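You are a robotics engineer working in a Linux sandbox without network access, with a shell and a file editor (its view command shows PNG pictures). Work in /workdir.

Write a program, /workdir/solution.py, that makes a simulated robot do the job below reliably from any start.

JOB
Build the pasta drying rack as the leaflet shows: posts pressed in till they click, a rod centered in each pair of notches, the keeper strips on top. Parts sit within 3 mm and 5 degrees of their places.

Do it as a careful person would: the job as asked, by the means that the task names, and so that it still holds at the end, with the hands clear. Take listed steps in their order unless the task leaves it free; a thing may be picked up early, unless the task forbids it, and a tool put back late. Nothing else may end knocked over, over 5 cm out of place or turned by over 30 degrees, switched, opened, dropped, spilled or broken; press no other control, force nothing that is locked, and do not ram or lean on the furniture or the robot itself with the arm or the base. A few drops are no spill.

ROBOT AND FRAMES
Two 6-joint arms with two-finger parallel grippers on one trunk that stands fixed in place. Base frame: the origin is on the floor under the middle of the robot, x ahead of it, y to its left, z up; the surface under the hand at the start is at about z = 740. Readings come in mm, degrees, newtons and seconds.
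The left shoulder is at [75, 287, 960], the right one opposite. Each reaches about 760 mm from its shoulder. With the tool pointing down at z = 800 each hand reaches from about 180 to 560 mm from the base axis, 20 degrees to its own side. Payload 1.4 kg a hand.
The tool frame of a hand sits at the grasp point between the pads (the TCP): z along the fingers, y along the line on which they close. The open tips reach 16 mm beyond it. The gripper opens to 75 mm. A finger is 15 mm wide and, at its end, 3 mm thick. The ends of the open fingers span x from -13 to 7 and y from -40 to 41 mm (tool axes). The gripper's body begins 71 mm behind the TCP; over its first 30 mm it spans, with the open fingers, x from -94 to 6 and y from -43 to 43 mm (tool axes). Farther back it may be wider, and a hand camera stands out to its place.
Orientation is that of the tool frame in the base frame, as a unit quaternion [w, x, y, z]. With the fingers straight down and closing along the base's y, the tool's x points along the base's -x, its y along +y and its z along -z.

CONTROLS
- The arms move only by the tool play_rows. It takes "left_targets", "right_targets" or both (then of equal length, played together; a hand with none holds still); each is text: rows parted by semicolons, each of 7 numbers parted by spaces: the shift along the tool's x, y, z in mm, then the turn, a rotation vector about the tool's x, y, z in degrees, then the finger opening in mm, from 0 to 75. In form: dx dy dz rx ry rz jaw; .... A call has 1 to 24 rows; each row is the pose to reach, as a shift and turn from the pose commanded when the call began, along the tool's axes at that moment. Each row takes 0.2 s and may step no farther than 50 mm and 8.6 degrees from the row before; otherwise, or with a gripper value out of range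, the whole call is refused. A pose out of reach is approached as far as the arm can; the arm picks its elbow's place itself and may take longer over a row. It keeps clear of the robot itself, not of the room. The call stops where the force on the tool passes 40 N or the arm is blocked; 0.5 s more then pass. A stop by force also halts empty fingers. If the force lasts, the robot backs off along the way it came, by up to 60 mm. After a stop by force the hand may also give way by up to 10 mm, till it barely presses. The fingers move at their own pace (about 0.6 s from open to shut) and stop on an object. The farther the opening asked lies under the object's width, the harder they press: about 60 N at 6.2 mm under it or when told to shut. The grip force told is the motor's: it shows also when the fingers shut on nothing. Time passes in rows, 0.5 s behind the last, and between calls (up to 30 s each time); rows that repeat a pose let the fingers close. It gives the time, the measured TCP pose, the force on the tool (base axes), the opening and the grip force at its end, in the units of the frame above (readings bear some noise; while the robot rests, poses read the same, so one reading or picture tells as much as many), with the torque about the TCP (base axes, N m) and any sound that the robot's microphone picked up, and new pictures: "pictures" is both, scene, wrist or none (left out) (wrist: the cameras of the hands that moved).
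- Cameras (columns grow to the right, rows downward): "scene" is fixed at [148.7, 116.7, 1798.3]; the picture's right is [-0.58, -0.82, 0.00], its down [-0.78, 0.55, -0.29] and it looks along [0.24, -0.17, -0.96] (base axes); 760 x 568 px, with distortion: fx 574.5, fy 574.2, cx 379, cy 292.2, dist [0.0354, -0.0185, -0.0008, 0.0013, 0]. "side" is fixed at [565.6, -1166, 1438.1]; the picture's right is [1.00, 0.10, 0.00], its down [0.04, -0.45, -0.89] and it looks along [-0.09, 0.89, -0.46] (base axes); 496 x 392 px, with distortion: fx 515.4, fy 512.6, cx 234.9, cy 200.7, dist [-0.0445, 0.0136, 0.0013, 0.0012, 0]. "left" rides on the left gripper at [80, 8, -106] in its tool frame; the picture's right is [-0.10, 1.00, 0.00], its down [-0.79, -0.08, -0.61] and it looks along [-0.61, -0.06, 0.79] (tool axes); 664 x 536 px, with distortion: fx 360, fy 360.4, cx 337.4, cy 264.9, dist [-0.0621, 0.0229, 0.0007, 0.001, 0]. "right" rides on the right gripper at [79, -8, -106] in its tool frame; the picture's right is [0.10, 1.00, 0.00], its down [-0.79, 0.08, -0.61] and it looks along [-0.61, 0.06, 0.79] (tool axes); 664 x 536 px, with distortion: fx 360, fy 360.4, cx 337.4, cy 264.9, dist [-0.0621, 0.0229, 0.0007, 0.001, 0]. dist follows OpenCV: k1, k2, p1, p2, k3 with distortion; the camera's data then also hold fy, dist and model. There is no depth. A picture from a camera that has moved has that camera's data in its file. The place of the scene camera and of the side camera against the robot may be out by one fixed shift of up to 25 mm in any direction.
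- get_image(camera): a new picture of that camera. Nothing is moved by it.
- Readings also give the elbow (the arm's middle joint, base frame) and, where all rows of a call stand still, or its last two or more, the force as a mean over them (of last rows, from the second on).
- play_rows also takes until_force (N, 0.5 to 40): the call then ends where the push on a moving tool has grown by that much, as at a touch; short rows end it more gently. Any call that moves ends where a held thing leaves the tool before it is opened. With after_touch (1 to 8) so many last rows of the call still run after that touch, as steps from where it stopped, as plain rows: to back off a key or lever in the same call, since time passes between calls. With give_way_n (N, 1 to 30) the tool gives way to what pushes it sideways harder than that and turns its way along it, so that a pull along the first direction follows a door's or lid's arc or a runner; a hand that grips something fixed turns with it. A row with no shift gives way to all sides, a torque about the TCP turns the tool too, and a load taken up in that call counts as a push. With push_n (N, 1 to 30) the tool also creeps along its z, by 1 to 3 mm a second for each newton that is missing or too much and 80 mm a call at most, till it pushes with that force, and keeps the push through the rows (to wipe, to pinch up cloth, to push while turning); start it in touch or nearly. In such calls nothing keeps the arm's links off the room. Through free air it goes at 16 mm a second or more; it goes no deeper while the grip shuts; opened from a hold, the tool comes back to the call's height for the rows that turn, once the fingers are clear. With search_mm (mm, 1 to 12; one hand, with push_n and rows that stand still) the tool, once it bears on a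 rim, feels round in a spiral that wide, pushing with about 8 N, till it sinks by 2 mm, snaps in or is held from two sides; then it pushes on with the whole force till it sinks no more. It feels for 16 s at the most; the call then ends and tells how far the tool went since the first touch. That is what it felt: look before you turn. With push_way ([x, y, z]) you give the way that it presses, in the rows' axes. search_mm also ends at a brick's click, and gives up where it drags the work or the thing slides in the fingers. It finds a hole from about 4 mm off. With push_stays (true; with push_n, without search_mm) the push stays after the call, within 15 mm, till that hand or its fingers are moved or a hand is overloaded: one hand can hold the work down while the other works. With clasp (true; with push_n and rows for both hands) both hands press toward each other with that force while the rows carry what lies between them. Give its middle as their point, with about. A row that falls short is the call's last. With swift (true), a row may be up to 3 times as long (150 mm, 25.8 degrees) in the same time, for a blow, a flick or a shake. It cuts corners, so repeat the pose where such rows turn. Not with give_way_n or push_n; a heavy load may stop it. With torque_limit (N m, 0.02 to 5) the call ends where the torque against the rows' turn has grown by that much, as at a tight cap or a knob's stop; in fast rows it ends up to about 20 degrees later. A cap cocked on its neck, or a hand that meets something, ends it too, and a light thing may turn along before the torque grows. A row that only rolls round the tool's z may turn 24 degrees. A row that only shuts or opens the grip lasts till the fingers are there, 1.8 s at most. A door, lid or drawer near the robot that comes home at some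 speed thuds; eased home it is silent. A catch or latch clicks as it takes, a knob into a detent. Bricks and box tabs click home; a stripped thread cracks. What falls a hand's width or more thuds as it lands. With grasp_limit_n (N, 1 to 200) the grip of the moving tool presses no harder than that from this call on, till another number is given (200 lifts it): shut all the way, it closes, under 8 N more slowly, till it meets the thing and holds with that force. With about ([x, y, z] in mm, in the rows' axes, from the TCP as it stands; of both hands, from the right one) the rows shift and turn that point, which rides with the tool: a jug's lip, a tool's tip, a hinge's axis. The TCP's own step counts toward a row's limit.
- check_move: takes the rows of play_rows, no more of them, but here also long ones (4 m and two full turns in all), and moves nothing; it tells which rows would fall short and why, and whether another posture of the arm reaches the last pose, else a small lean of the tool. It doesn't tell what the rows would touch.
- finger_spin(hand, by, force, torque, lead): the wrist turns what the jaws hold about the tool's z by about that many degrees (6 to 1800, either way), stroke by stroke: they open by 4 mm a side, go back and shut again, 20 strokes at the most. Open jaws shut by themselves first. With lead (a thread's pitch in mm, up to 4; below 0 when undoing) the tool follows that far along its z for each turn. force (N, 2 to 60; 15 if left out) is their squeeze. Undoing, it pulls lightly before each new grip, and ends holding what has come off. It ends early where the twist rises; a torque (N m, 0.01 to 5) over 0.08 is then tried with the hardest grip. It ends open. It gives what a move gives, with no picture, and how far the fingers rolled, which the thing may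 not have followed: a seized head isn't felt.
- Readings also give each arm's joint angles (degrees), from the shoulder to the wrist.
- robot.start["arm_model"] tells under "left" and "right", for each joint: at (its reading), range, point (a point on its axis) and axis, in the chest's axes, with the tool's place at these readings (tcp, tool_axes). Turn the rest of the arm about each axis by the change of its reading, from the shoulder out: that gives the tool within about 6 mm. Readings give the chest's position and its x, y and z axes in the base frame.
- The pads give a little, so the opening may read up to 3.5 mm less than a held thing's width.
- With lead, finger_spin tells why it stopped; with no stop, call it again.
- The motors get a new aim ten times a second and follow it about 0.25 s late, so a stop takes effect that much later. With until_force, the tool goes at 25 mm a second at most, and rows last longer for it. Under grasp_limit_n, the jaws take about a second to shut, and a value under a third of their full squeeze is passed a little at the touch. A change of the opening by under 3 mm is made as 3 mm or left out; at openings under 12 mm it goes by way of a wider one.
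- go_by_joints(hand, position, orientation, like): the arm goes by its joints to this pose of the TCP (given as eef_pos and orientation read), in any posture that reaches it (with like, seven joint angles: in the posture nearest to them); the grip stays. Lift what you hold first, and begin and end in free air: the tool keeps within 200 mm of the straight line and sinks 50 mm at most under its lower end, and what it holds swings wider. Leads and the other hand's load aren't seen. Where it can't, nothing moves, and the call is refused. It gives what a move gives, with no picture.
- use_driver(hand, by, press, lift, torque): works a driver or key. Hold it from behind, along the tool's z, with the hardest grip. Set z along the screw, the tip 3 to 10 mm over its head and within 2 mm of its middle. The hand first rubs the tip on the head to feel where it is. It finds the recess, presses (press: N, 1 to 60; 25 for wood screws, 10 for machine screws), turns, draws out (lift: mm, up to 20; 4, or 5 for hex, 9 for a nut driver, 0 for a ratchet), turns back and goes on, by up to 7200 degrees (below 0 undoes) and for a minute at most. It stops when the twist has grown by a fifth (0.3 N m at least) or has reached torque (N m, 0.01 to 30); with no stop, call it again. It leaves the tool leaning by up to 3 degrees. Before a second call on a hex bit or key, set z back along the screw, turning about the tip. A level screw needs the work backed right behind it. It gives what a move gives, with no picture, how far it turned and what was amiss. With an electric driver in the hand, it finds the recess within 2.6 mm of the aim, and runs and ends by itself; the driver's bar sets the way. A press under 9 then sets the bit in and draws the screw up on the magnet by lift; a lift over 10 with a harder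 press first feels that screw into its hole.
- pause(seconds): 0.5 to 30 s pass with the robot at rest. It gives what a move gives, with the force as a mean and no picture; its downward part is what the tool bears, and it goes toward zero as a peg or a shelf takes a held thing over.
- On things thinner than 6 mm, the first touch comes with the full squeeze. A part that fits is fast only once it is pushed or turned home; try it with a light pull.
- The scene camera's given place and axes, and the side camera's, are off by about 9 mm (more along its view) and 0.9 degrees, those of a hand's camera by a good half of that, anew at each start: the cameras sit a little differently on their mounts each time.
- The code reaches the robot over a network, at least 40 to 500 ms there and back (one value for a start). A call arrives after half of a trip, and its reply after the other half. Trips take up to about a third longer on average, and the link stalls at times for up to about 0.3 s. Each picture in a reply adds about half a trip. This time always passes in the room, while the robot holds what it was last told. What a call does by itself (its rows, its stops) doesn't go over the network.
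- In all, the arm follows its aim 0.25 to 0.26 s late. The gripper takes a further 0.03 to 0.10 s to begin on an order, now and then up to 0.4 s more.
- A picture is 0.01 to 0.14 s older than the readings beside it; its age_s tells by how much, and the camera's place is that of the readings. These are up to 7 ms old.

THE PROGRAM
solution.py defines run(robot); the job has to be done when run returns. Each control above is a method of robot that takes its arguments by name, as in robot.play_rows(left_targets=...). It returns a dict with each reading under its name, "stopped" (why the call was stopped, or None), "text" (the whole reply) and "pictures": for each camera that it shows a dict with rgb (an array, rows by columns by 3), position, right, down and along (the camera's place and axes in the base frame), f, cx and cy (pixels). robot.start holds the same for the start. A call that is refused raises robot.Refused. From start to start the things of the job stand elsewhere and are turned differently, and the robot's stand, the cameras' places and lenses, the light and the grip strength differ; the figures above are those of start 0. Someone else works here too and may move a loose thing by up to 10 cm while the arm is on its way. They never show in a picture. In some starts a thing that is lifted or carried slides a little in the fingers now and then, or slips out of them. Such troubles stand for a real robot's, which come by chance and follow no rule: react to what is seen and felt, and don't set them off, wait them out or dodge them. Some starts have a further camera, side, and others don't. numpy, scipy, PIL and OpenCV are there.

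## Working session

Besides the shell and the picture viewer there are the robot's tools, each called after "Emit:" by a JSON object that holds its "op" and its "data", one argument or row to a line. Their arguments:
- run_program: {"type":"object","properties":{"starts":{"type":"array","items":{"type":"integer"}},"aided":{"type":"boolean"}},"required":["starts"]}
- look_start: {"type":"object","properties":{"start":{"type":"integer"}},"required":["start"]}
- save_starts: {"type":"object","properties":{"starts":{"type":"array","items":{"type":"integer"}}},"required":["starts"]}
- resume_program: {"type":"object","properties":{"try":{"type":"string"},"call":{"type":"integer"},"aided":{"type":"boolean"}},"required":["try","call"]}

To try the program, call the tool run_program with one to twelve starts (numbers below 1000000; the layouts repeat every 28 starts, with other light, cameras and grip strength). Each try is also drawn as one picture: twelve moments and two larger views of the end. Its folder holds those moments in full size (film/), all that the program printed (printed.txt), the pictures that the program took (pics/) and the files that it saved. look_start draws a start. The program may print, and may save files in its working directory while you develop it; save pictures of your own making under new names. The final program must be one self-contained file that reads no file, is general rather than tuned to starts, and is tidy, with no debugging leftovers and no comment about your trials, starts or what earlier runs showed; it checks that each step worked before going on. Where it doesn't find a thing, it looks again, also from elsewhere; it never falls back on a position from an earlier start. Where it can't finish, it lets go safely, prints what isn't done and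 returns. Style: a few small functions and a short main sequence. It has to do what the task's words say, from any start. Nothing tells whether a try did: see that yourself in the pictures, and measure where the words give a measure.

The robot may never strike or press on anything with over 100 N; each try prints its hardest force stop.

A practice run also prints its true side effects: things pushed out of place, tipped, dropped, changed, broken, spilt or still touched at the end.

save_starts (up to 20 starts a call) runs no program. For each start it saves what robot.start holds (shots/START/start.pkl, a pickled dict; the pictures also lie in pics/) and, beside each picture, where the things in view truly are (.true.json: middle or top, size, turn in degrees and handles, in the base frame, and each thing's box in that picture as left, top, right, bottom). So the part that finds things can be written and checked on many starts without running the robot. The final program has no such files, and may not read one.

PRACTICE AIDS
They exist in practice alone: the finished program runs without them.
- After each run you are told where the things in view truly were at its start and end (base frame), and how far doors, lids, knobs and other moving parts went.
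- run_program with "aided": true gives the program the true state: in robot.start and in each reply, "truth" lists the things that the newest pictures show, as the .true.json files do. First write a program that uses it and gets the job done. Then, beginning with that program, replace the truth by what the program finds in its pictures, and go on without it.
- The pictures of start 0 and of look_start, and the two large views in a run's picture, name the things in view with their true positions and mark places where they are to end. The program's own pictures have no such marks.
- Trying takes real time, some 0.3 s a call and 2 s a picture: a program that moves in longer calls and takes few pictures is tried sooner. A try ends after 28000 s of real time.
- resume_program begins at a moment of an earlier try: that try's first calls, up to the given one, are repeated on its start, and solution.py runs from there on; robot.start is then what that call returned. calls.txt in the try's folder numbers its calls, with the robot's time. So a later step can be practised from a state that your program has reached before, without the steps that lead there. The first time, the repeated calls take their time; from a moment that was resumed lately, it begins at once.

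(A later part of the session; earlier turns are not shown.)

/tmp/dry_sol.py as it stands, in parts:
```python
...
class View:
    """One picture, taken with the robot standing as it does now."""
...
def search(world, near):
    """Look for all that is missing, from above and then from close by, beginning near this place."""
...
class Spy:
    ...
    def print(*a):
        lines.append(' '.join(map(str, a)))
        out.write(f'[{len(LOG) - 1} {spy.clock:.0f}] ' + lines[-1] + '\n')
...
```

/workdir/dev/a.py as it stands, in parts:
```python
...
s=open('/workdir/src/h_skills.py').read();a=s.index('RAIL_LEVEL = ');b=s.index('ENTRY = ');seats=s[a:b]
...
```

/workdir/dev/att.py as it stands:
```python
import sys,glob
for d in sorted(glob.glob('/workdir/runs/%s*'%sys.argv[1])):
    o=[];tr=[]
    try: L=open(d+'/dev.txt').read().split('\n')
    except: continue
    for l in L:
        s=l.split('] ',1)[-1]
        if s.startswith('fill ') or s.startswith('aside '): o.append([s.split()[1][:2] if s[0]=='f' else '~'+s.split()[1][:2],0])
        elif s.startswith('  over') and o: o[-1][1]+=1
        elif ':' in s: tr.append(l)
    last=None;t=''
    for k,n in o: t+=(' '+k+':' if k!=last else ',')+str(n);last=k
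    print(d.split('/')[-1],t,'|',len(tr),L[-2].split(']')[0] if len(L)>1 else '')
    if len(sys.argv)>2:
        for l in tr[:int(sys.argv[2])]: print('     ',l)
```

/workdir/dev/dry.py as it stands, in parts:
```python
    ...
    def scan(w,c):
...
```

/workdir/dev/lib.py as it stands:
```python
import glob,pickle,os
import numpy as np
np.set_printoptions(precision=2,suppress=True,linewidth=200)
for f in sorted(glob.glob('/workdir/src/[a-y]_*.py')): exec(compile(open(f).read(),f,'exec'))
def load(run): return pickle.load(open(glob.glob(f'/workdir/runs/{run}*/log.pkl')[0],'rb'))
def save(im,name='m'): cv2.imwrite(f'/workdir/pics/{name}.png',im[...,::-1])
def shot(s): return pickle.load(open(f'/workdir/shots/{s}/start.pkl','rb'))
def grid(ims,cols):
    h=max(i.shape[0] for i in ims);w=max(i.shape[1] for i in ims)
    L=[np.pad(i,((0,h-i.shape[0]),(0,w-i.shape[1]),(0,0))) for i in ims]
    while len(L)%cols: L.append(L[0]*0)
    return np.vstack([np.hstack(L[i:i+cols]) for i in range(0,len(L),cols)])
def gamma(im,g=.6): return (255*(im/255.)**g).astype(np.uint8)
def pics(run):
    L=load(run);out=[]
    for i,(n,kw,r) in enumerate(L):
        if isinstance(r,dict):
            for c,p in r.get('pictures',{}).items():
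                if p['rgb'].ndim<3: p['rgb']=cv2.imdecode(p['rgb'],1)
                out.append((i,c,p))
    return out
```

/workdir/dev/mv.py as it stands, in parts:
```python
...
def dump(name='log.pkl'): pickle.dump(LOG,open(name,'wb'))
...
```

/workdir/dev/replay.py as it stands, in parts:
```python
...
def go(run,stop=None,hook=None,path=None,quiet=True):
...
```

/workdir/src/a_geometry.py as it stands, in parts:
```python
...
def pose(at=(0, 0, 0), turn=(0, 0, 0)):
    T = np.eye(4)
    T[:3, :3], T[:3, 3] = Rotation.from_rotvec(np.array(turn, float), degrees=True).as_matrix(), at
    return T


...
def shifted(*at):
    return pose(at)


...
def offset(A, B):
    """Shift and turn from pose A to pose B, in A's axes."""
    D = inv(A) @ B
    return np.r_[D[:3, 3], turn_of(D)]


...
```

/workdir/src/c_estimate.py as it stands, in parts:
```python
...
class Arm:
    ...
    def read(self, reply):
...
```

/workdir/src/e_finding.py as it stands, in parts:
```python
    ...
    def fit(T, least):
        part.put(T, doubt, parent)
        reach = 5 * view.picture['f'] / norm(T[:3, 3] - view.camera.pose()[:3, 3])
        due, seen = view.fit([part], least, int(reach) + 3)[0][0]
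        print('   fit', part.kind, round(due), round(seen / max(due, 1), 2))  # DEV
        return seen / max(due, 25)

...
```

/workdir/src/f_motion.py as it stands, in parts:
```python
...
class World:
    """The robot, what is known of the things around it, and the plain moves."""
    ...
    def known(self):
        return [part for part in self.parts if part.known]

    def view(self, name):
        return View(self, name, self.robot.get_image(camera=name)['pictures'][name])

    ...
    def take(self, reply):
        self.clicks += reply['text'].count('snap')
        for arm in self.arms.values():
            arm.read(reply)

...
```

```bash
cd /workdir/dev; python att.py 01 3 | grep -v "^01[0-2]" | cut -c1-170 | tail -60; grep -l -i -E "gone|slipped" ../runs/01[345]*/dev.txt; grep -h -E "confirm" ../runs/01[45]*/dev.txt | wc -l
```

```text
014_start28  po:1,2 ~ra:0,0,0 po:1,1 ra:1,1 ro:1,1,1,1,1,1,1,1,1 st:1,1 | 1 [740 1177
      [149 278] bring_base_near: a move ended early: out of reach
014_start29  po:1,1 ~ra:0,0 po:1,1 ra:1,1 ro:0,0,0,0,0,0,0,0,0,0,0,0,0,0,0,0,0,0,0,0,0,0,0,0,0,0,0,0,0,0,0,0,0,0,0,0,0,0,0,0,0,0,0,0,0,0,0,0,0,0,0,0,0,0 | 56 [829 2111
      [164 322] bring_base_near: no place to set a rail aside
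      [391 707] fill: a rod is not where it was
      [400 734] fill: a rod is not where it was
014_start30  | 0 
014_start31  po:1,1 ~ra:0,0 po:1,1 ra:1,1 ro:1,1,1,1,1,1,1,1,1 st:1,1 | 0 [715 1126
014_start32  po:2,5 ~ra:0,0 po:1,2 ra:1,1 ro:1,1,1,1,1,1,1,1,1 st:1,1 | 0 [786 1384
014_start33  po:1,1 ~ra:0,0 po:1,1 ra:1,1 ro:1,1,1,1,1,1,1,1,1 st:1,1 | 1 [722 1359
      [205 433] bring_base_near: a move ended early: out of reach
014_start34  po:1,2 ~ra:0,0 po:6,1 ra:1,1 ro:1,1,1,1,1,1,1,1,0,1 st:1,1,1 | 2 [824 1355
      [690 1143] fill: missed a rod
      [753 1234] fill: a strip does not sit right
014_start37  po:8,1 ~ra:0,0 po:1,1 ra:1,1 ro:1,1,1,1,1,1,1,1,1 st:1,1 | 0 [795 1185
014_start7  po:7,1 ~ra:0,0 po:9,2 ra:1,1 ro:1,1,1,1,1,1,1,1,1 st:1,1 | 0 [899 1314
014_start8  po:3,1 ~ra:0,0 po:1,1 ra:1,1 ro:1,1,1,1,1,1,1,1,1,1 st:1,1 | 0 [789 1593
015_start38  | 7 [8 1
      [3 1] withdraw: 75.1 is not a number from 0 to 75
      [4 1] withdraw: 75.1 is not a number from 0 to 75
      [5 1] withdraw: 75.1 is not a number from 0 to 75
015_start39  po:1,4 ~ra:0,0 po:3,1 ra:1,1 ro:1,1,1,1,1,1,1,1,1,1 st:1,1 | 0 [817 1349
015_start41  | 7 [8 1
      [3 1] withdraw: 75.1 is not a number from 0 to 75
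      [4 1] withdraw: 75.1 is not a number from 0 to 75
      [5 1] withdraw: 75.1 is not a number from 0 to 75
015_start42  po:10,10,10,10,10 ~po:10 | 9 [940 1658
      [212 378] fill: a post does not go in
      [345 587] fill: a post does not go in
      [470 792] fill: a post does not go in
015_start44  po:1,1 ~ra:0,0 po:1,1 ra:1,1 ro:1,1,1,1,1,1,1,1,1 st:1,1 | 0 [731 1264
015_start45  | 1 
      numpy.linalg.LinAlgError: 0-dimensional array given. Array must be at least two-dimensional
015_start46  po:10,10,10,4,1 ~ra:0,0 ~st:0 po:1,1 ra:1,1 ro:1,1,1,1,1,1,1,1,1 st:1,1 | 3 [1098 1542
      [143 209] fill: a post does not go in
      [237 309] fill: a post does not go in
      [341 420] fill: a post does not go in
015_start47  po:1,1 ~ra:0,0 po:1,1 ra:1,1 ro:1,1,1,1,1,1,1,1,1,1,1,2 | 2 [770 1265
      [452 795] fill: a rod does not sit right
      [770 1265] Not done: 1 rods to place, 2 strips to place
015_start49  po:1,1 ~ra:0,0 po:1,1 ra:1,1 ro:1,1,1,1,1,1,1,1,0,1 st:1,1 | 1 [749 1250
      [645 1086] fill: missed a rod
015_start50  | 1 
      numpy.linalg.LinAlgError: 0-dimensional array given. Array must be at least two-dimensional
015_start52  po:3,1 ~ra:0,0 po:10,10,10,1 ra:1,1 ro:1,1,1,1,1,1,1,1,1,1,1 st:1,1 | 2 [1103 1583
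      [348 558] fill: a post does not go in
      [454 669] fill: a post does not go in
015_start53  po:1,10,4 ~ra:0,0 po:5,0,0,0,0,0,0 | 8 [476 892
      [192 289] fill: a post does not go in
      [456 700] fill: no free way for the right arm
      [460 741] fill: no free way for the right arm
016_start46  | 0 [97 65
../runs/014_start29/dev.txt
../runs/015_start42/dev.txt
../runs/015_start53/dev.txt
2107
```

```bash
cd /workdir/dev; export PYTHONPATH=$PYTHONPATH:/workdir/dev OMP_NUM_THREADS=1 OPENBLAS_NUM_THREADS=1; cat > moved.py <<'E'
"""loose things that moved with no hand near (aided logs)"""
from lib import *
import sys
for d in sorted(glob.glob('/workdir/runs/%s*'%sys.argv[1])):
    try: L=load(d.split('/')[-1])
    except Exception: continue
    seen={};first={};o=[];near={}
    for i,(n,kw,r) in enumerate(L):
        if not isinstance(r,dict) or 'truth' not in r: continue
        for t in r['truth']:
            k=t['name'].split()[-1];c=np.array(t['centre'])
            if c[2]>765 and k!='post' or k=='post' and c[2]>873: continue
            if not any(norm(c-x)<4 for x in seen.setdefault(k,[])):
                seen[k].append(c)
                if i>8: o.append((i,k,c.astype(int).tolist()))
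    print(d.split('/')[-1],{k:len(v) for k,v in seen.items()},[x for x in o if x[1] in('strip','rod') or x[0]<120][:7])
E
python moved.py 01[45]; python - <<'E'
from lib import *
L=load('015_start44');print(L[7][2]['truth'][:3]);print([k for k in L[7][2]])
E
```

```text
014_start28 {'base': 6, 'rail': 2, 'strip': 2, 'rod': 9, 'post': 2} []
014_start29 {'base': 6, 'rail': 7, 'strip': 2, 'rod': 9, 'post': 2} []
014_start31 {'base': 10, 'rail': 2, 'strip': 2, 'rod': 9, 'post': 2} []
014_start32 {'base': 9, 'rail': 2, 'strip': 2, 'rod': 9, 'post': 2} []
014_start33 {'base': 8, 'rail': 2, 'strip': 2, 'rod': 10, 'post': 2} [(478, 'rod', [496, 334, 758])]
014_start34 {'base': 6, 'rail': 2, 'strip': 2, 'rod': 10, 'post': 2} [(690, 'rod', [562, 451, 758])]
014_start37 {'base': 6, 'rail': 4, 'strip': 2, 'rod': 11, 'post': 2} [(550, 'rod', [465, 456, 758]), (550, 'rod', [534, 447, 758])]
014_start7 {'base': 10, 'rail': 2, 'strip': 2, 'rod': 9, 'post': 3} []
014_start8 {'base': 8, 'rail': 2, 'strip': 2, 'rod': 9, 'post': 2} []
015_start38 {'base': 1, 'rail': 2, 'strip': 2, 'rod': 9, 'post': 2} []
015_start39 {'base': 11, 'rail': 4, 'strip': 2, 'rod': 9, 'post': 2} []
015_start41 {'base': 1, 'rail': 2, 'strip': 2, 'rod': 9, 'post': 2} []
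015_start42 {'base': 1, 'rail': 2, 'strip': 2, 'rod': 9, 'post': 5} [(19, 'post', [329, -57, 771]), (19, 'post', [381, -38, 760])]
015_start44 {'base': 6, 'rail': 2, 'strip': 2, 'rod': 11, 'post': 2} [(452, 'rod', [428, 529, 758]), (452, 'rod', [522, 574, 758])]
015_start45 {'base': 1, 'rail': 2, 'strip': 2, 'rod': 9, 'post': 2} []
015_start46 {'base': 14, 'rail': 2, 'strip': 4, 'rod': 9, 'post': 2} [(530, 'strip', [519, -525, 759]), (531, 'strip', [521, -524, 748])]
015_start47 {'base': 11, 'rail': 2, 'strip': 2, 'rod': 9, 'post': 2} []
015_start49 {'base': 11, 'rail': 2, 'strip': 2, 'rod': 10, 'post': 2} [(581, 'rod', [569, 379, 758])]
015_start50 {'base': 1, 'rail': 2, 'strip': 2, 'rod': 9, 'post': 2} []
015_start52 {'base': 8, 'rail': 4, 'strip': 2, 'rod': 9, 'post': 2} []
015_start53 {'base': 9, 'rail': 4, 'strip': 2, 'rod': 9, 'post': 2} []
[{'name': 'pasta rack base', 'centre': [418.0, 155.0, 753.0], 'size': [360.0, 170.0, 27.0], 'yaw': -101.0, 'tilt': 0, 'foot_top_z': [740.0, 767.0]}, {'name': 'notched rail', 'centre': [265.0, 143.0, 751.0], 'size': [360.0, 22.0, 22.0], 'yaw': -92.0, 'tilt': 0, 'foot_top_z': [740.0, 762.0]}, {'name': 'keeper strip', 'centre': [371.0, -76.0, 746.0], 'size': [360.0, 22.0, 12.0], 'yaw': -3.0, 'tilt': 0, 'foot_top_z': [740.0, 752.0]}]
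['stopped', 'text', 'taken', 'truth', 'pictures']
```

```bash
cd /workdir/runs/015_start47; ls; cat printed.txt | tail -5; ls film | head -20; tail -3 calls.txt; cd /workdir/dev;  export PYTHONPATH=$PYTHONPATH:/workdir/dev; python - <<'E'
from lib import *
for run in ('015_start47','015_start44'):
  L=load(run)
  for n,kw,r in L[-8:]:
    if isinstance(r,dict) and 'truth' in r: print(n,kw.get('camera'),[(t['name'].split()[-1],t['centre'],t['yaw']) for t in r['truth']] if n=='get_image' else len(r['truth']))
E
```

```text
calls.txt
dev.txt
film
film.png
log.pkl
pics
printed.txt
solution.py
Not done: 1 rods to place, 2 strips to place | troubles 1 real 2075 cpu 144
00_0s.png
01_453s.png
02_742s.png
03_850s.png
04_935s.png
05_1008s.png
06_1079s.png
07_1119s.png
08_1160s.png
09_1182s.png
10_1216s.png
11_1265s.png
768 1257.0 s play_rows
769 1262.6 s play_rows
770 1265.1 s play_rows
play_rows None 16
get_image left [('base', [359.0, -35.0, 753.0], -89.0), ('rail', [297.0, -36.0, 968.0], -89.0), ('strip', [462.0, -285.0, 746.0], -1.0), ('rail', [421.0, -35.0, 968.0], -89.0), ('strip', [497.0, -330.0, 746.0], 2.0), ('rod', [359.0, -35.0, 972.0], -179.0), ('rod', [361.0, -132.0, 972.0], -179.0), ('rod', [360.0, -163.0, 972.0], -179.0), ('rod', [361.0, -100.0, 972.0], -179.0), ('rod', [358.0, -67.0, 972.0], -179.0), ('rod', [358.0, -4.0, 973.0], -179.0), ('rod', [359.0, 28.0, 972.0], -179.0), ('rod', [357.0, 61.0, 972.0], -179.0), ('rod', [357.0, 93.0, 972.0], -179.0), ('post', [419.0, 126.0, 875.0], 0.0), ('post', [299.0, -196.0, 875.0], -42.0)]
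play_rows None 16
play_rows None 16
get_image right [('base', [359.0, -35.0, 753.0], -89.0), ('rail', [297.0, -36.0, 968.0], -89.0), ('strip', [462.0, -285.0, 746.0], -1.0), ('rail', [421.0, -35.0, 968.0], -89.0), ('strip', [497.0, -330.0, 746.0], 2.0), ('rod', [359.0, -35.0, 972.0], -179.0), ('rod', [361.0, -132.0, 972.0], -179.0), ('rod', [360.0, -163.0, 972.0], -179.0), ('rod', [361.0, -100.0, 972.0], -179.0), ('rod', [358.0, -67.0, 972.0], -179.0), ('rod', [358.0, -4.0, 973.0], -179.0), ('rod', [359.0, 28.0, 972.0], -179.0), ('rod', [357.0, 61.0, 972.0], -179.0), ('rod', [357.0, 93.0, 972.0], -179.0), ('post', [419.0, 126.0, 875.0], 0.0), ('post', [299.0, -196.0, 875.0], -42.0)]
play_rows None 16
play_rows None 16
play_rows None 16
get_image scene [('base', [356.0, 156.0, 753.0], -92.0), ('rail', [294.0, 158.0, 968.0], -92.0), ('strip', [294.0, 158.0, 985.0], -92.0), ('rail', [418.0, 153.0, 968.0], 88.0), ('strip', [418.0, 154.0, 985.0], -92.0), ('rod', [352.0, 60.0, 972.0], 178.0), ('rod', [352.0, 28.0, 972.0], 178.0), ('rod', [352.0, 91.0, 972.0], 178.0), ('rod', [356.0, 123.0, 972.0], 178.0), ('rod', [356.0, 155.0, 972.0], 178.0), ('rod', [357.0, 187.0, 972.0], 178.0), ('rod', [357.0, 220.0, 972.0], 178.0), ('rod', [360.0, 252.0, 973.0], 178.0), ('rod', [359.0, 283.0, 972.0], 178.0), ('post', [300.0, 318.0, 875.0], 41.0), ('post', [423.0, 313.0, 875.0], 8.0)]
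play_rows None 16
get_image left [('base', [356.0, 156.0, 753.0], -92.0), ('rail', [294.0, 158.0, 968.0], -92.0), ('strip', [294.0, 158.0, 985.0], -92.0), ('rail', [418.0, 153.0, 968.0], 88.0), ('strip', [418.0, 154.0, 985.0], -92.0), ('rod', [352.0, 60.0, 972.0], 178.0), ('rod', [352.0, 28.0, 972.0], 178.0), ('rod', [352.0, 91.0, 972.0], 178.0), ('rod', [356.0, 123.0, 972.0], 178.0), ('rod', [356.0, 155.0, 972.0], 178.0), ('rod', [357.0, 187.0, 972.0], 178.0), ('rod', [357.0, 220.0, 972.0], 178.0), ('rod', [360.0, 252.0, 973.0], 178.0), ('rod', [359.0, 283.0, 972.0], 178.0), ('post', [300.0, 318.0, 875.0], 41.0), ('post', [423.0, 313.0, 875.0], 8.0)]
play_rows None 16
get_image right [('base', [356.0, 156.0, 753.0], -92.0), ('rail', [294.0, 158.0, 968.0], -92.0), ('strip', [294.0, 158.0, 985.0], -92.0), ('rail', [418.0, 153.0, 968.0], 88.0), ('strip', [418.0, 154.0, 985.0], -92.0), ('rod', [352.0, 60.0, 972.0], 178.0), ('rod', [352.0, 28.0, 972.0], 178.0), ('rod', [352.0, 91.0, 972.0], 178.0), ('rod', [356.0, 123.0, 972.0], 178.0), ('rod', [356.0, 155.0, 972.0], 178.0), ('rod', [357.0, 187.0, 972.0], 178.0), ('rod', [357.0, 220.0, 972.0], 178.0), ('rod', [360.0, 252.0, 973.0], 178.0), ('rod', [359.0, 283.0, 972.0], 178.0), ('post', [300.0, 318.0, 875.0], 41.0), ('post', [423.0, 313.0, 875.0], 8.0)]
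play_rows None 16
play_rows None 16
play_rows None 16
```

```bash
cd /workdir/dev; export PYTHONPATH=$PYTHONPATH:/workdir/dev OMP_NUM_THREADS=1 OPENBLAS_NUM_THREADS=1; cat > errs.py <<'E'
"""errs.py run stop : how the arms' error estimates evolve"""
import replay,sys,numpy as np
last={}
def hook(m,v,i,t):
    for a in v.world.arms.values():
        e=a.errors[:6];n=a.name
        if n not in last: last[n]=(e*0+9,a.camera.local.copy())
        if abs(e-last[n][0]).max()>.35:
            sd=np.sqrt(np.diag(a.estimate.covariance)[a.index[:6]])
            print(i,n,'cam',[k for k,c in v.world.cameras.items() if c is v.camera][0],e,'sd',sd[1:4],'sag',a.errors[7:10],'sh',m.offset(a.root,a.shoulder.local),'mount',m.offset(last[n][1],a.camera.local),t[0].sum(0).round(),t[1],'|u|',np.linalg.norm(v.last[2]).round(1));last[n]=(e.copy(),last[n][1])
replay.go(sys.argv[1],int(sys.argv[2]),hook)
E
(python errs.py 015_start53 450 > /tmp/o1 & python errs.py 015_start44 450 > /tmp/o2; wait); grep right.cam /tmp/o1 | cut -c1-250; echo;  cut -c1-250 /tmp/o2
```

```text
7 right cam scene [0. 0. 0. 0. 0. 0.] sd [1.3 1.3 3. ] sag [0. 0. 0.] sh [0. 0. 0. 0. 0. 0.] mount [ 0. -0.  0. -0. -0.  0.] [101. 101.] True |u| 1.4
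21 right cam right [ 0.28  0.45  0.12  2.59 -1.67 -0.23] sd [1.08 1.11 1.4 ] sag [0.01 0.   0.01] sh [ 0.16  5.75  1.84 -0.09 -0.    0.07] mount [ 0.29  0.55  1.02  0.09  0.01 -0.02] [585. 325.] True |u| 1.6
23 right cam right [ 0.06 -3.03 -2.54  9.57 -1.91 -1.04] sd [0.93 0.98 0.7 ] sag [-0.16 -0.06  0.04] sh [ -3.05   3.05 -23.2    0.78   0.27   0.01] mount [-0.32 -1.23  9.23  0.1  -0.08 -0.12] [478. 475.] True |u| 6.3
25 right cam right [-0.42 -4.22  0.05  9.42 -2.26 -1.85] sd [0.79 0.76 0.61] sag [-0.17  0.01 -0.08] sh [  1.19  10.96 -20.25   1.67  -0.11  -0.11] mount [-0.27 -6.21  7.94  0.06  0.42  0.25] [645. 327.] True |u| 5.8
34 right cam left [-0.62 -4.53 -0.29  9.85 -2.08 -1.87] sd [0.74 0.71 0.5 ] sag [-0.05  0.03 -0.02] sh [  1.26  10.73 -18.66   1.51  -0.32  -0.16] mount [ 0.79 -9.35  9.18 -0.04  0.59  0.37] [558. 552.] True |u| 3.2
64 right cam right [-1.15 -3.02 -2.5  10.29 -1.68 -2.38] sd [0.43 0.46 0.37] sag [-0.04 -0.11 -0.03] sh [ -3.37   6.12 -13.52   1.07  -0.3   -0.29] mount [  2.5  -13.56  11.78  -0.07   0.89   0.53] [428. 232.] True |u| 6.3
72 right cam right [-0.97 -2.85 -2.19  9.92 -1.36 -1.9 ] sd [0.35 0.39 0.31] sag [-0.26 -0.16  0.05] sh [ -0.32   4.92 -15.89   0.83  -0.5   -0.25] mount [  0.46 -10.23  10.55  -0.06   0.89   0.25] [327. 186.] True |u| 7.7
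76 right cam right [-0.98 -2.66 -1.34  8.93 -1.37 -2.5 ] sd [0.34 0.34 0.24] sag [-0.08 -0.18  0.1 ] sh [  1.87  11.2  -11.81   0.83  -0.41  -0.25] mount [ 0.13 -9.01 11.16 -0.39  0.74  0.54] [631. 583.] True |u| 10.8
89 right cam left [-1.03 -2.54 -1.14  8.64 -1.36 -2.92] sd [0.34 0.34 0.24] sag [-0.04 -0.19  0.16] sh [  3.47  13.04 -11.73   0.9   -0.39  -0.26] mount [ 0.24 -7.93 10.61 -0.42  0.54  0.81] [659. 615.] True |u| 4.2
97 right cam scene [-1.15 -2.5  -1.43  8.4  -1.19 -3.27] sd [0.33 0.31 0.22] sag [ 0.16 -0.04  0.39] sh [  7.44  13.75 -15.27   0.83  -0.46  -0.3 ] mount [-0.18 -4.16  8.56 -0.44  0.44  1.03] [987. 939.] True |u| 0.7
147 right cam right [-1.22 -2.53 -1.81  8.34 -1.08 -3.53] sd [0.31 0.29 0.21] sag [0.3  0.16 0.69] sh [ 11.76  15.82 -20.01   0.83  -0.5   -0.31] mount [-0.49 -0.28  6.38 -0.42  0.29  1.23] [515. 480.] True |u| 3.8
173 right cam scene [-1.06 -2.36 -2.16  8.44 -1.14 -3.61] sd [0.31 0.29 0.2 ] sag [0.32 0.25 0.67] sh [ 12.71  15.35 -23.27   0.82  -0.48  -0.27] mount [-0.65  2.6   4.94 -0.44  0.14  1.42] [1004.  955.] True |u| 0.5
197 right cam left [-0.86 -2.18 -2.51  8.5  -1.19 -3.55] sd [0.31 0.28 0.19] sag [0.36 0.29 0.53] sh [ 13.94  15.13 -26.29   0.76  -0.48  -0.22] mount [-0.74  5.3   3.11 -0.3   0.01  1.53] [615. 567.] True |u| 2.7
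206 right cam right [-0.67 -1.8  -2.96  8.57 -1.21 -3.5 ] sd [0.3  0.27 0.19] sag [0.39 0.3  0.47] sh [ 14.52  15.41 -29.4    0.72  -0.49  -0.18] mount [-0.96  8.39  1.22 -0.27 -0.04  1.6 ] [510. 462.] True |u| 6.4
230 right cam right [-0.5  -1.41 -3.34  8.62 -1.2  -3.48] sd [0.3  0.27 0.19] sag [0.37 0.32 0.37] sh [ 14.9   15.55 -32.11   0.65  -0.51  -0.14] mount [-1.17 11.29 -0.44 -0.27 -0.14  1.7 ] [475. 435.] True |u| 4.3
251 right cam scene [-0.43 -1.05 -3.62  8.55 -1.21 -3.44] sd [0.29 0.26 0.18] sag [0.46 0.34 0.13] sh [ 15.03  14.38 -32.16   0.62  -0.55  -0.12] mount [-1.24 12.44 -1.14 -0.21 -0.19  1.77] [932. 905.] True |u| 0.3
282 right cam right [-0.47 -1.16 -4.25  8.73 -1.17 -2.99] sd [0.25 0.23 0.17] sag [0.81 0.41 0.09] sh [  9.63  11.92 -33.39   0.37  -0.44  -0.13] mount [-1.16 13.4  -2.78 -0.25 -0.16  1.57] [739. 565.] True |u| 11.0
369 right cam right [-0.29 -1.62 -4.52  8.99 -1.11 -2.58] sd [0.22 0.2  0.14] sag [ 1.28  0.58 -0.29] sh [ 13.44  13.45 -32.71   0.21  -0.53  -0.08] mount [-0.27 12.78 -3.5  -0.12 -0.27  1.47] [177. 166.] True |u| 8.9

7 left cam scene [0. 0. 0. 0. 0. 0.] sd [1.3 1.3 3. ] sag [0. 0. 0.] sh [0. 0. 0. 0. 0. 0.] mount [ 0.  0.  0. -0.  0. -0.] [132. 132.] True |u| 1.1
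7 right cam scene [0. 0. 0. 0. 0. 0.] sd [1.3 1.3 3. ] sag [0. 0. 0.] sh [0. 0. 0. 0. 0. 0.] mount [-0. -0.  0.  0.  0. -0.] [132. 132.] True |u| 1.1
9 left cam left [ 0.26 -0.13  0.12 -0.17 -0.6   0.34] sd [1.14 1.11 1.51] sag [-0.  0. -0.] sh [-4.68  5.59 -0.33 -0.02 -0.03  0.06] mount [ 1.2   0.34 -0.72 -0.02 -0.01 -0.02] [424. 404.] True |u| 1.6
11 left cam left [ 0.46 -0.25 -0.15  0.78 -0.67  0.84] sd [0.8  0.97 0.81] sag [-0.  0. -0.] sh [-5.02  5.75 -3.52  0.   -0.06  0.12] mount [-1.71  0.83 -0.02 -0.22 -0.16 -0.04] [822. 794.] True |u| 2.1
13 left cam left [ 0.36  0.26  0.49 -0.56  0.37  0.86] sd [0.54 0.63 0.63] sag [0.02 0.06 0.17] sh [-6.51  6.15  3.01 -0.53 -0.1   0.09] mount [-2.61  0.52  3.07 -0.08 -0.6  -0.34] [310. 307.] True |u| 3.0
15 left cam left [ 0.26 -0.03  1.   -0.49  0.1   0.67] sd [0.41 0.48 0.5 ] sag [-0.03 -0.03  0.24] sh [-4.84  7.68  1.39 -0.23 -0.4   0.07] mount [-2.24  1.36  2.42  0.01 -0.57 -0.37] [1055. 1042.] True |u| 3.1
21 right cam right [ 0.47 -0.35  0.04 -1.67 -2.04  1.75] sd [1.02 1.14 1.37] sag [-0.01  0.   -0.  ] sh [-12.2    7.52  -1.37   0.03  -0.04   0.12] mount [ 1.67 -2.29 -0.24 -0.1  -0.03  0.02] [660. 553.] True |u| 2.9
23 right cam right [ 1.02 -0.61  0.45 -2.36 -2.64  2.52] sd [0.88 0.9  1.1 ] sag [-0.05  0.02  0.06] sh [-10.73   5.26   1.13  -0.01   0.22   0.25] mount [ 0.34 -2.75 -0.26 -0.17  0.1   0.2 ] [815. 750.] True |u| 2.1
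25 right cam right [ 1.07  0.4   0.5  -3.29 -2.63  2.88] sd [0.59 0.64 0.6 ] sag [0.02 0.03 0.07] sh [-10.64   3.56   4.99  -0.05  -0.33   0.27] mount [ 1.76 -3.77 -0.88  0.01  0.24  0.3 ] [712. 646.] True |u| 2.3
27 right cam right [ 0.98 -0.    0.47 -2.66 -2.25  2.78] sd [0.49 0.41 0.33] sag [0.04 0.04 0.16] sh [-12.23   3.76   1.63  -0.01  -0.48   0.25] mount [ 1.06 -2.67  0.89 -0.13  0.07  0.19] [546. 525.] True |u| 2.5
29 right cam right [ 0.99  0.55  0.12 -2.65 -2.13  2.84] sd [0.43 0.37 0.28] sag [ 0.05 -0.03  0.2 ] sh [-11.82   3.41   0.99   0.07  -0.71   0.25] mount [ 1.91 -2.64 -1.09 -0.11  0.12  0.21] [773. 753.] True |u| 3.1
33 left cam left [ 0.3   0.47  0.5  -0.33 -0.15  0.66] sd [0.29 0.26 0.3 ] sag [ 0.19 -0.01  0.37] sh [-1.59  5.51  1.8  -0.   -0.73  0.08] mount [-1.86  0.13  2.86  0.02 -0.52 -0.39] [351. 349.] True |u| 4.1
45 left cam left [ 0.28  0.48  0.16  0.11 -0.3   0.58] sd [0.26 0.21 0.23] sag [ 0.24 -0.01  0.53] sh [-1.23  5.84  0.84  0.08 -0.77  0.07] mount [-1.12 -0.04  3.36 -0.1  -0.5  -0.26] [470. 430.] True |u| 1.9
69 right cam right [ 0.88  0.77 -0.28 -2.44 -2.17  2.36] sd [0.27 0.22 0.18] sag [ 0.28 -0.06  0.21] sh [-11.93   4.28   0.     0.34  -0.85   0.22] mount [ 3.19 -2.66 -0.79 -0.1  -0.16  0.56] [351. 337.] True |u| 2.7
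86 left cam left [ 0.25  0.13  0.21  0.33 -0.44  0.77] sd [0.19 0.17 0.18] sag [ 0.46 -0.12  0.65] sh [-0.11  6.54 -0.58  0.08 -0.78  0.07] mount [-1.33  0.59  3.51 -0.13 -0.3  -0.3 ] [759. 742.] True |u| 4.1
336 right cam left [ 0.78  0.41 -0.09 -2.69 -2.08  2.35] sd [0.12 0.14 0.07] sag [0.43 0.01 0.46] sh [-15.1    4.83   0.48   0.22  -0.81   0.2 ] mount [ 3.17 -2.58 -0.37 -0.12 -0.16  0.56] [373. 356.] True |u| 3.7
```

```bash
cd /workdir/dev; export PYTHONPATH=$PYTHONPATH:/workdir/dev OMP_NUM_THREADS=1 OPENBLAS_NUM_THREADS=1; cat > recal.py <<'E'
"""recal.py seeds run... : the present code's survey estimation on logged pictures"""
import lib,sys,re,time
from lib import *
lib.print=lambda *a,**k:None
class Stub:
    def __init__(s,L): s.start=L[0][2]
    def go_by_joints(s,**k): return s.start|dict(text='')
    def get_image(s,camera): return s.r
def survey_log(run):
    p='/tmp/sv_%s.pkl'%run
    if not os.path.exists(p):
        L=load(run);n=int(re.search(r'\[(\d+) \d+\] fill',open(glob.glob(f'/workdir/runs/{run}*/dev.txt')[0]).read())[1]);pickle.dump(L[:n+1],open(p,'wb'))
    return pickle.load(open(p,'rb'))
def one(run,seed):
    L=survey_log(run);lib.RANDOM=np.random.default_rng(seed);rb=Stub(L);w=World(rb);o={'left':'','right':'','scene':''};fit=View.fit;got=[]
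    def f2(s,parts,*a,**k):
        t=fit(s,parts,*a,**k)
        if len(parts)>1: got.append('%d%s(%.0f) '%(100*t[0][:,1].sum()/max(1,t[0][:,0].sum()),'' if t[1] else 'x',norm(s.last[2]) if hasattr(s,'last') else 0))
        return t
    View.fit=f2;t0=time.time()
    for n,kw,r in L[1:]:
        if n=='get_image':
            r=dict(r,pictures={c:dict(p,rgb=cv2.imdecode(p['rgb'],1)) for c,p in r['pictures'].items()});rb.r=r;got.clear();scan(w,kw['camera']);o[kw['camera']]+=''.join(got)
            continue
        if n=='go_by_joints':
            T=shifted(*kw['position']);T[:3,:3]=Rotation.from_quat(np.roll(kw['orientation'],-1)).as_matrix();w.arms[kw['hand']].command=T
        for h,a in w.arms.items():
            if h+'_targets' in kw: x=np.array(kw[h+'_targets'].split(';')[-1].split(),float);a.command=a.command@pose(x[:3],x[3:6])
        w.take(r)
    View.fit=fit
    print(run[4:],'%.0fs'%(time.time()-t0),'miss',len(w.parts)-len(w.known()),*[f'| {o[h]} {a.errors[:6].round(1)} {offset(a.root,a.shoulder.local)[:3].round()}' for h,a in w.arms.items()],flush=True)
    return w
if __name__=='__main__':
    for run in sys.argv[2:]:
        for seed in range(int(sys.argv[1])): one(run,seed)
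E
R=($(cd ../runs; grep -l "\] fill" 01[345]*/dev.txt | cut -d/ -f1)); echo ${#R[@]}; (python recal.py 1 ${R[@]:0:9} > /tmp/o1 & python recal.py 1 ${R[@]:9} > /tmp/o2; wait); cat /tmp/o1 /tmp/o2
```

```text
17
start28 16s miss 0 | 96(3) 94(2) 97(2) 97(3) 96(2)  [ 0.4  0.3  0.5 -1.3 -2.  -3.5] [-5.  6.  1.] | 98(2) 96(2) 98(3) 97(4) 96(2)  [ 0.3 -0.   0.7 -0.1 -1.4 -2.9] [ 0.  5. -2.]
start29 42s miss 0 | 93(3) 94(2) 95(3) 99(2) 96(2) 93(5)  [0.4 0.2 0.7 4.3 0.  3.7] [12. 10. -5.] | 97(2) 98(2) 91(3) 96(2) 94(2) 86(3)  [-0.4  0.5  0.4  1.5  4.6  2.2] [4. 3. 1.]
start31 20s miss 0 | 94(4) 95(2) 97(2) 99(2) 97(2)  [ 0.1  0.5  0.4  3.  -0.2 -2.4] [14.  1. -3.] | 95(1) 97(3) 97(2) 91(4) 93(2)  [ 0.3  0.8  0.6 -1.6 -0.5  0.4] [-0. -1.  2.]
start32 14s miss 0 | 93(3) 99(3) 97(2) 94(2) 93(3)  [ 0.4 -0.2  0.1 -2.4 -2.  -0.3] [-10.   6.  -0.] | 97(2) 98(2) 94(3) 95(3) 99(2)  [-0.9 -0.   0.7 -0.8  3.4  0.9] [-5.  1. -1.]
start33 14s miss 0 | 96(2) 98(2) 97(2) 99(3) 97(2)  [ 0.   0.4  0.6 -1.5  0.9 -2.1] [-2. -2.  1.] | 96(1) 99(2) 98(2) 97(4) 96(3)  [ 0.3  0.2 -0.  -2.4 -0.2  2.2] [-5. -5. -2.]
start34 16s miss 0 | 97(3) 98(2) 88(3) 89(3) 95(2)  [ 0.5 -0.3 -0.1  0.9 -1.9  0.6] [-1. -3. -4.] | 89(2) 95(3) 96(3) 95(2) 92(2)  [-0.1  0.1  0.1 -2.6  0.9  2.8] [-11.  -8.   1.]
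start37 15s miss 0 | 97(3) 96(3) 95(3) 99(4) 98(4)  [-0.6 -0.   0.2  3.6  1.6  1.7] [ 9. -1. -4.] | 99(2) 94(3) 97(2) 93(3) 95(3)  [-0.3  0.5  0.2 -0.7  0.   0.5] [-10.   1.   1.]
start7 13s miss 0 | 94(2) 80(4) 99(3) 99(3) 96(3)  [ 0.2  0.3  0.1 -3.  -0.5  1.2] [-11.   7.   0.] | 74(2) 98(3) 95(2) 97(3) 96(1)  [ 0.   0.1  0.6 -0.4  0.7 -2.2] [3. 7. 1.]
start8 12s miss 0 | 94(2) 92(3) 93(2) 97(3) 98(3)  [ 0.2  0.1  0.4 -0.7 -2.1 -1. ] [-4. -3. -1.] | 97(2) 91(1) 96(3) 95(4) 90(2)  [-0.2  0.5  0.1  0.4 -0.9 -2.3] [-6. -2. -3.]
start39 16s miss 0 | 97(3) 97(3) 99(2) 94(4) 92(3)  [-0.   0.3  0.5 -1.2 -1.6  2.1] [ 2. -0.  1.] | 91(2) 95(2) 93(3) 99(3) 92(2)  [-0.  -0.3  0.7  0.9 -1.2 -3.1] [ 6.  3. -3.]
start42 24s miss 0 | 89(4) 94(2) 97(3) 98(4) 95(3) 80(3) 66(3) 95(2) 47(2) 31x(1) 95(3) 95(3) 98(2) 72(1) 69(1) 75(2) 27x(1) 95(2) 90(2) 94(2) 95(2) 0x(0)  [-0.1  0.4  0.3 -0.1  0.6  3.2] [-0.  6.  0.] | 74(2) 73(3) 96(3) 22x(2) 73(4) 65(2) 20x(2) 56(3) 72(3) 27x(2) 27x(2) 2x(1)  [ 0.4  0.1 -0.2  2.  -0.9 -2. ] [ 6. 11. -8.]
start44 12s miss 0 | 95(2) 96(2) 98(3) 98(3) 98(3)  [ 0.3 -0.2  1.  -0.3  0.   0.6] [-0.  5.  1.] | 83(3) 91(2) 90(2) 96(3) 97(3)  [ 1.   0.6  0.1 -2.7 -2.1  2.9] [-11.   3.   1.]
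start46 15s miss 0 | 91(3) 97(3) 96(3) 97(2) 99(3)  [ 0.2  0.3  0.7  2.6 -2.6  4.2] [-0. -2. -4.] | 93(2) 99(2) 98(2) 98(2) 96(1)  [-0.4  0.1  0.7  1.3  0.8 -1.1] [-8. -2. -2.]
start47 16s miss 0 | 95(2) 92(2) 97(3) 90(4) 95(2)  [-0.   1.   0.3  1.2  1.   2.9] [-4.  1. -1.] | 87(2) 98(4) 95(2) 93(2) 94(2)  [-0.1  0.4 -0.4  4.   1.1 -1.4] [ 6.  4. -4.]
start49 18s miss 0 | 92(2) 98(2) 89(2) 92(2) 93(2)  [ 0.3  0.4  0.7  0.6 -0.2  0.7] [-2. -6.  1.] | 89(2) 97(2) 92(2) 91(2) 96(3)  [ 0.5  0.1  0.4  0.3 -0.6 -3.4] [-0. -3. -1.]
start52 17s miss 0 | 92(5) 97(3) 95(2) 98(2) 99(4)  [-0.4  0.3  0.2  2.6  3.   1.7] [14.  1. -4.] | 96(2) 95(3) 96(3) 99(2) 94(4)  [ 0.7  0.1  0.4 -0.9 -2.2  3.7] [2. 6. 2.]
start53 20s miss 0 | 98(4) 98(3) 99(2) 99(2) 91(2)  [-0.3 -0.2  0.1 -1.8 -0.1  1.7] [-17.  -6.  -1.] | 93(2) 99(2) 94(2) 97(4) 95(2)  [-0.1  0.6  0.4  3.1 -0.7 -0.1] [ 2. -5. -3.]
```

```bash
cd /workdir/dev; export PYTHONPATH=$PYTHONPATH:/workdir/dev OMP_NUM_THREADS=1 OPENBLAS_NUM_THREADS=1; cat > first.py <<'E'
"""first.py run... : how often each survey view, taken as the first, fits truly"""
from recal import *
import copy
def go(run,seeds=6):
    L=survey_log(run);rb=Stub(L);w=World(rb);out=[]
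    for n,kw,r in L[1:32]:
        if n=='get_image':
            r=dict(r,pictures={c:dict(p,rgb=cv2.imdecode(p['rgb'],1)) for c,p in r['pictures'].items()});rb.r=r;c=kw['camera']
            if c=='scene': scan(w,c);continue
            v=w.view(c);o=[]
            for s in range(seeds):
                t,ok=v.fit(w.known(),2);o.append(int(100*t[:,1].sum()/max(1,t[:,0].sum())))
            out.append(o);continue
        if n=='go_by_joints':
            T=shifted(*kw['position']);T[:3,:3]=Rotation.from_quat(np.roll(kw['orientation'],-1)).as_matrix();w.arms[kw['hand']].command=T
        for h,a in w.arms.items():
            if h+'_targets' in kw: x=np.array(kw[h+'_targets'].split(';')[-1].split(),float);a.command=a.command@pose(x[:3],x[3:6])
        w.take(r)
    out=np.array(out);print(run,'best',out.max(1),'false',sorted(out[out<out.max(1)[:,None]-8].tolist()),flush=True)
for run in sys.argv[1:]: go(run)
E
R=($(cd ../runs; grep -l "\] fill" 01[345]*/dev.txt | cut -d/ -f1)); time (python first.py ${R[@]:0:9} > /tmp/o1 & python first.py ${R[@]:9} > /tmp/o2; wait); cat /tmp/o1 /tmp/o2
```

```text
014_start28 best [96 94 97 97 96 98 98 98 96 95] false []
014_start29 best [93 94 95 93 97 99 98 93 96 98] false [71, 73]
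014_start31 best [95 94 97 99 98 95 97 97 93 95] false []
014_start32 best [93 99 97 94 95 96 98 94 95 99] false []
014_start33 best [96 98 97 99 97 96 99 98 97 96] false []
014_start34 best [97 98 87 89 96 89 95 96 96 92] false []
014_start37 best [97 97 95 99 98 99 94 97 93 98] false []
014_start7 best [94 85 98 97 96 74 98 95 97 96] false [81, 81, 81, 81, 81]
014_start8 best [94 92 94 97 99 97 91 66 97 89] false []
015_start39 best [97 97 99 94 93 91 95 93 99 93] false []
015_start42 best [89 94 96 99 96 74 74 96 28 77] false [69]
015_start44 best [95 97 99 98 98 84 93 91 95 97] false []
015_start46 best [91 97 93 96 99 93 98 98 98 96] false []
015_start47 best [95 92 97 90 98 86 98 95 92 95] false []
015_start49 best [92 98 90 94 94 89 97 92 91 97] false []
015_start52 best [92 98 95 98 98 96 96 96 97 98] false [80, 82]
015_start53 best [98 98 99 99 91 93 99 95 98 96] false [59, 59, 61, 62, 62, 62, 88]
real	6m28.775s
user	11m56.637s
sys	0m7.099s
```

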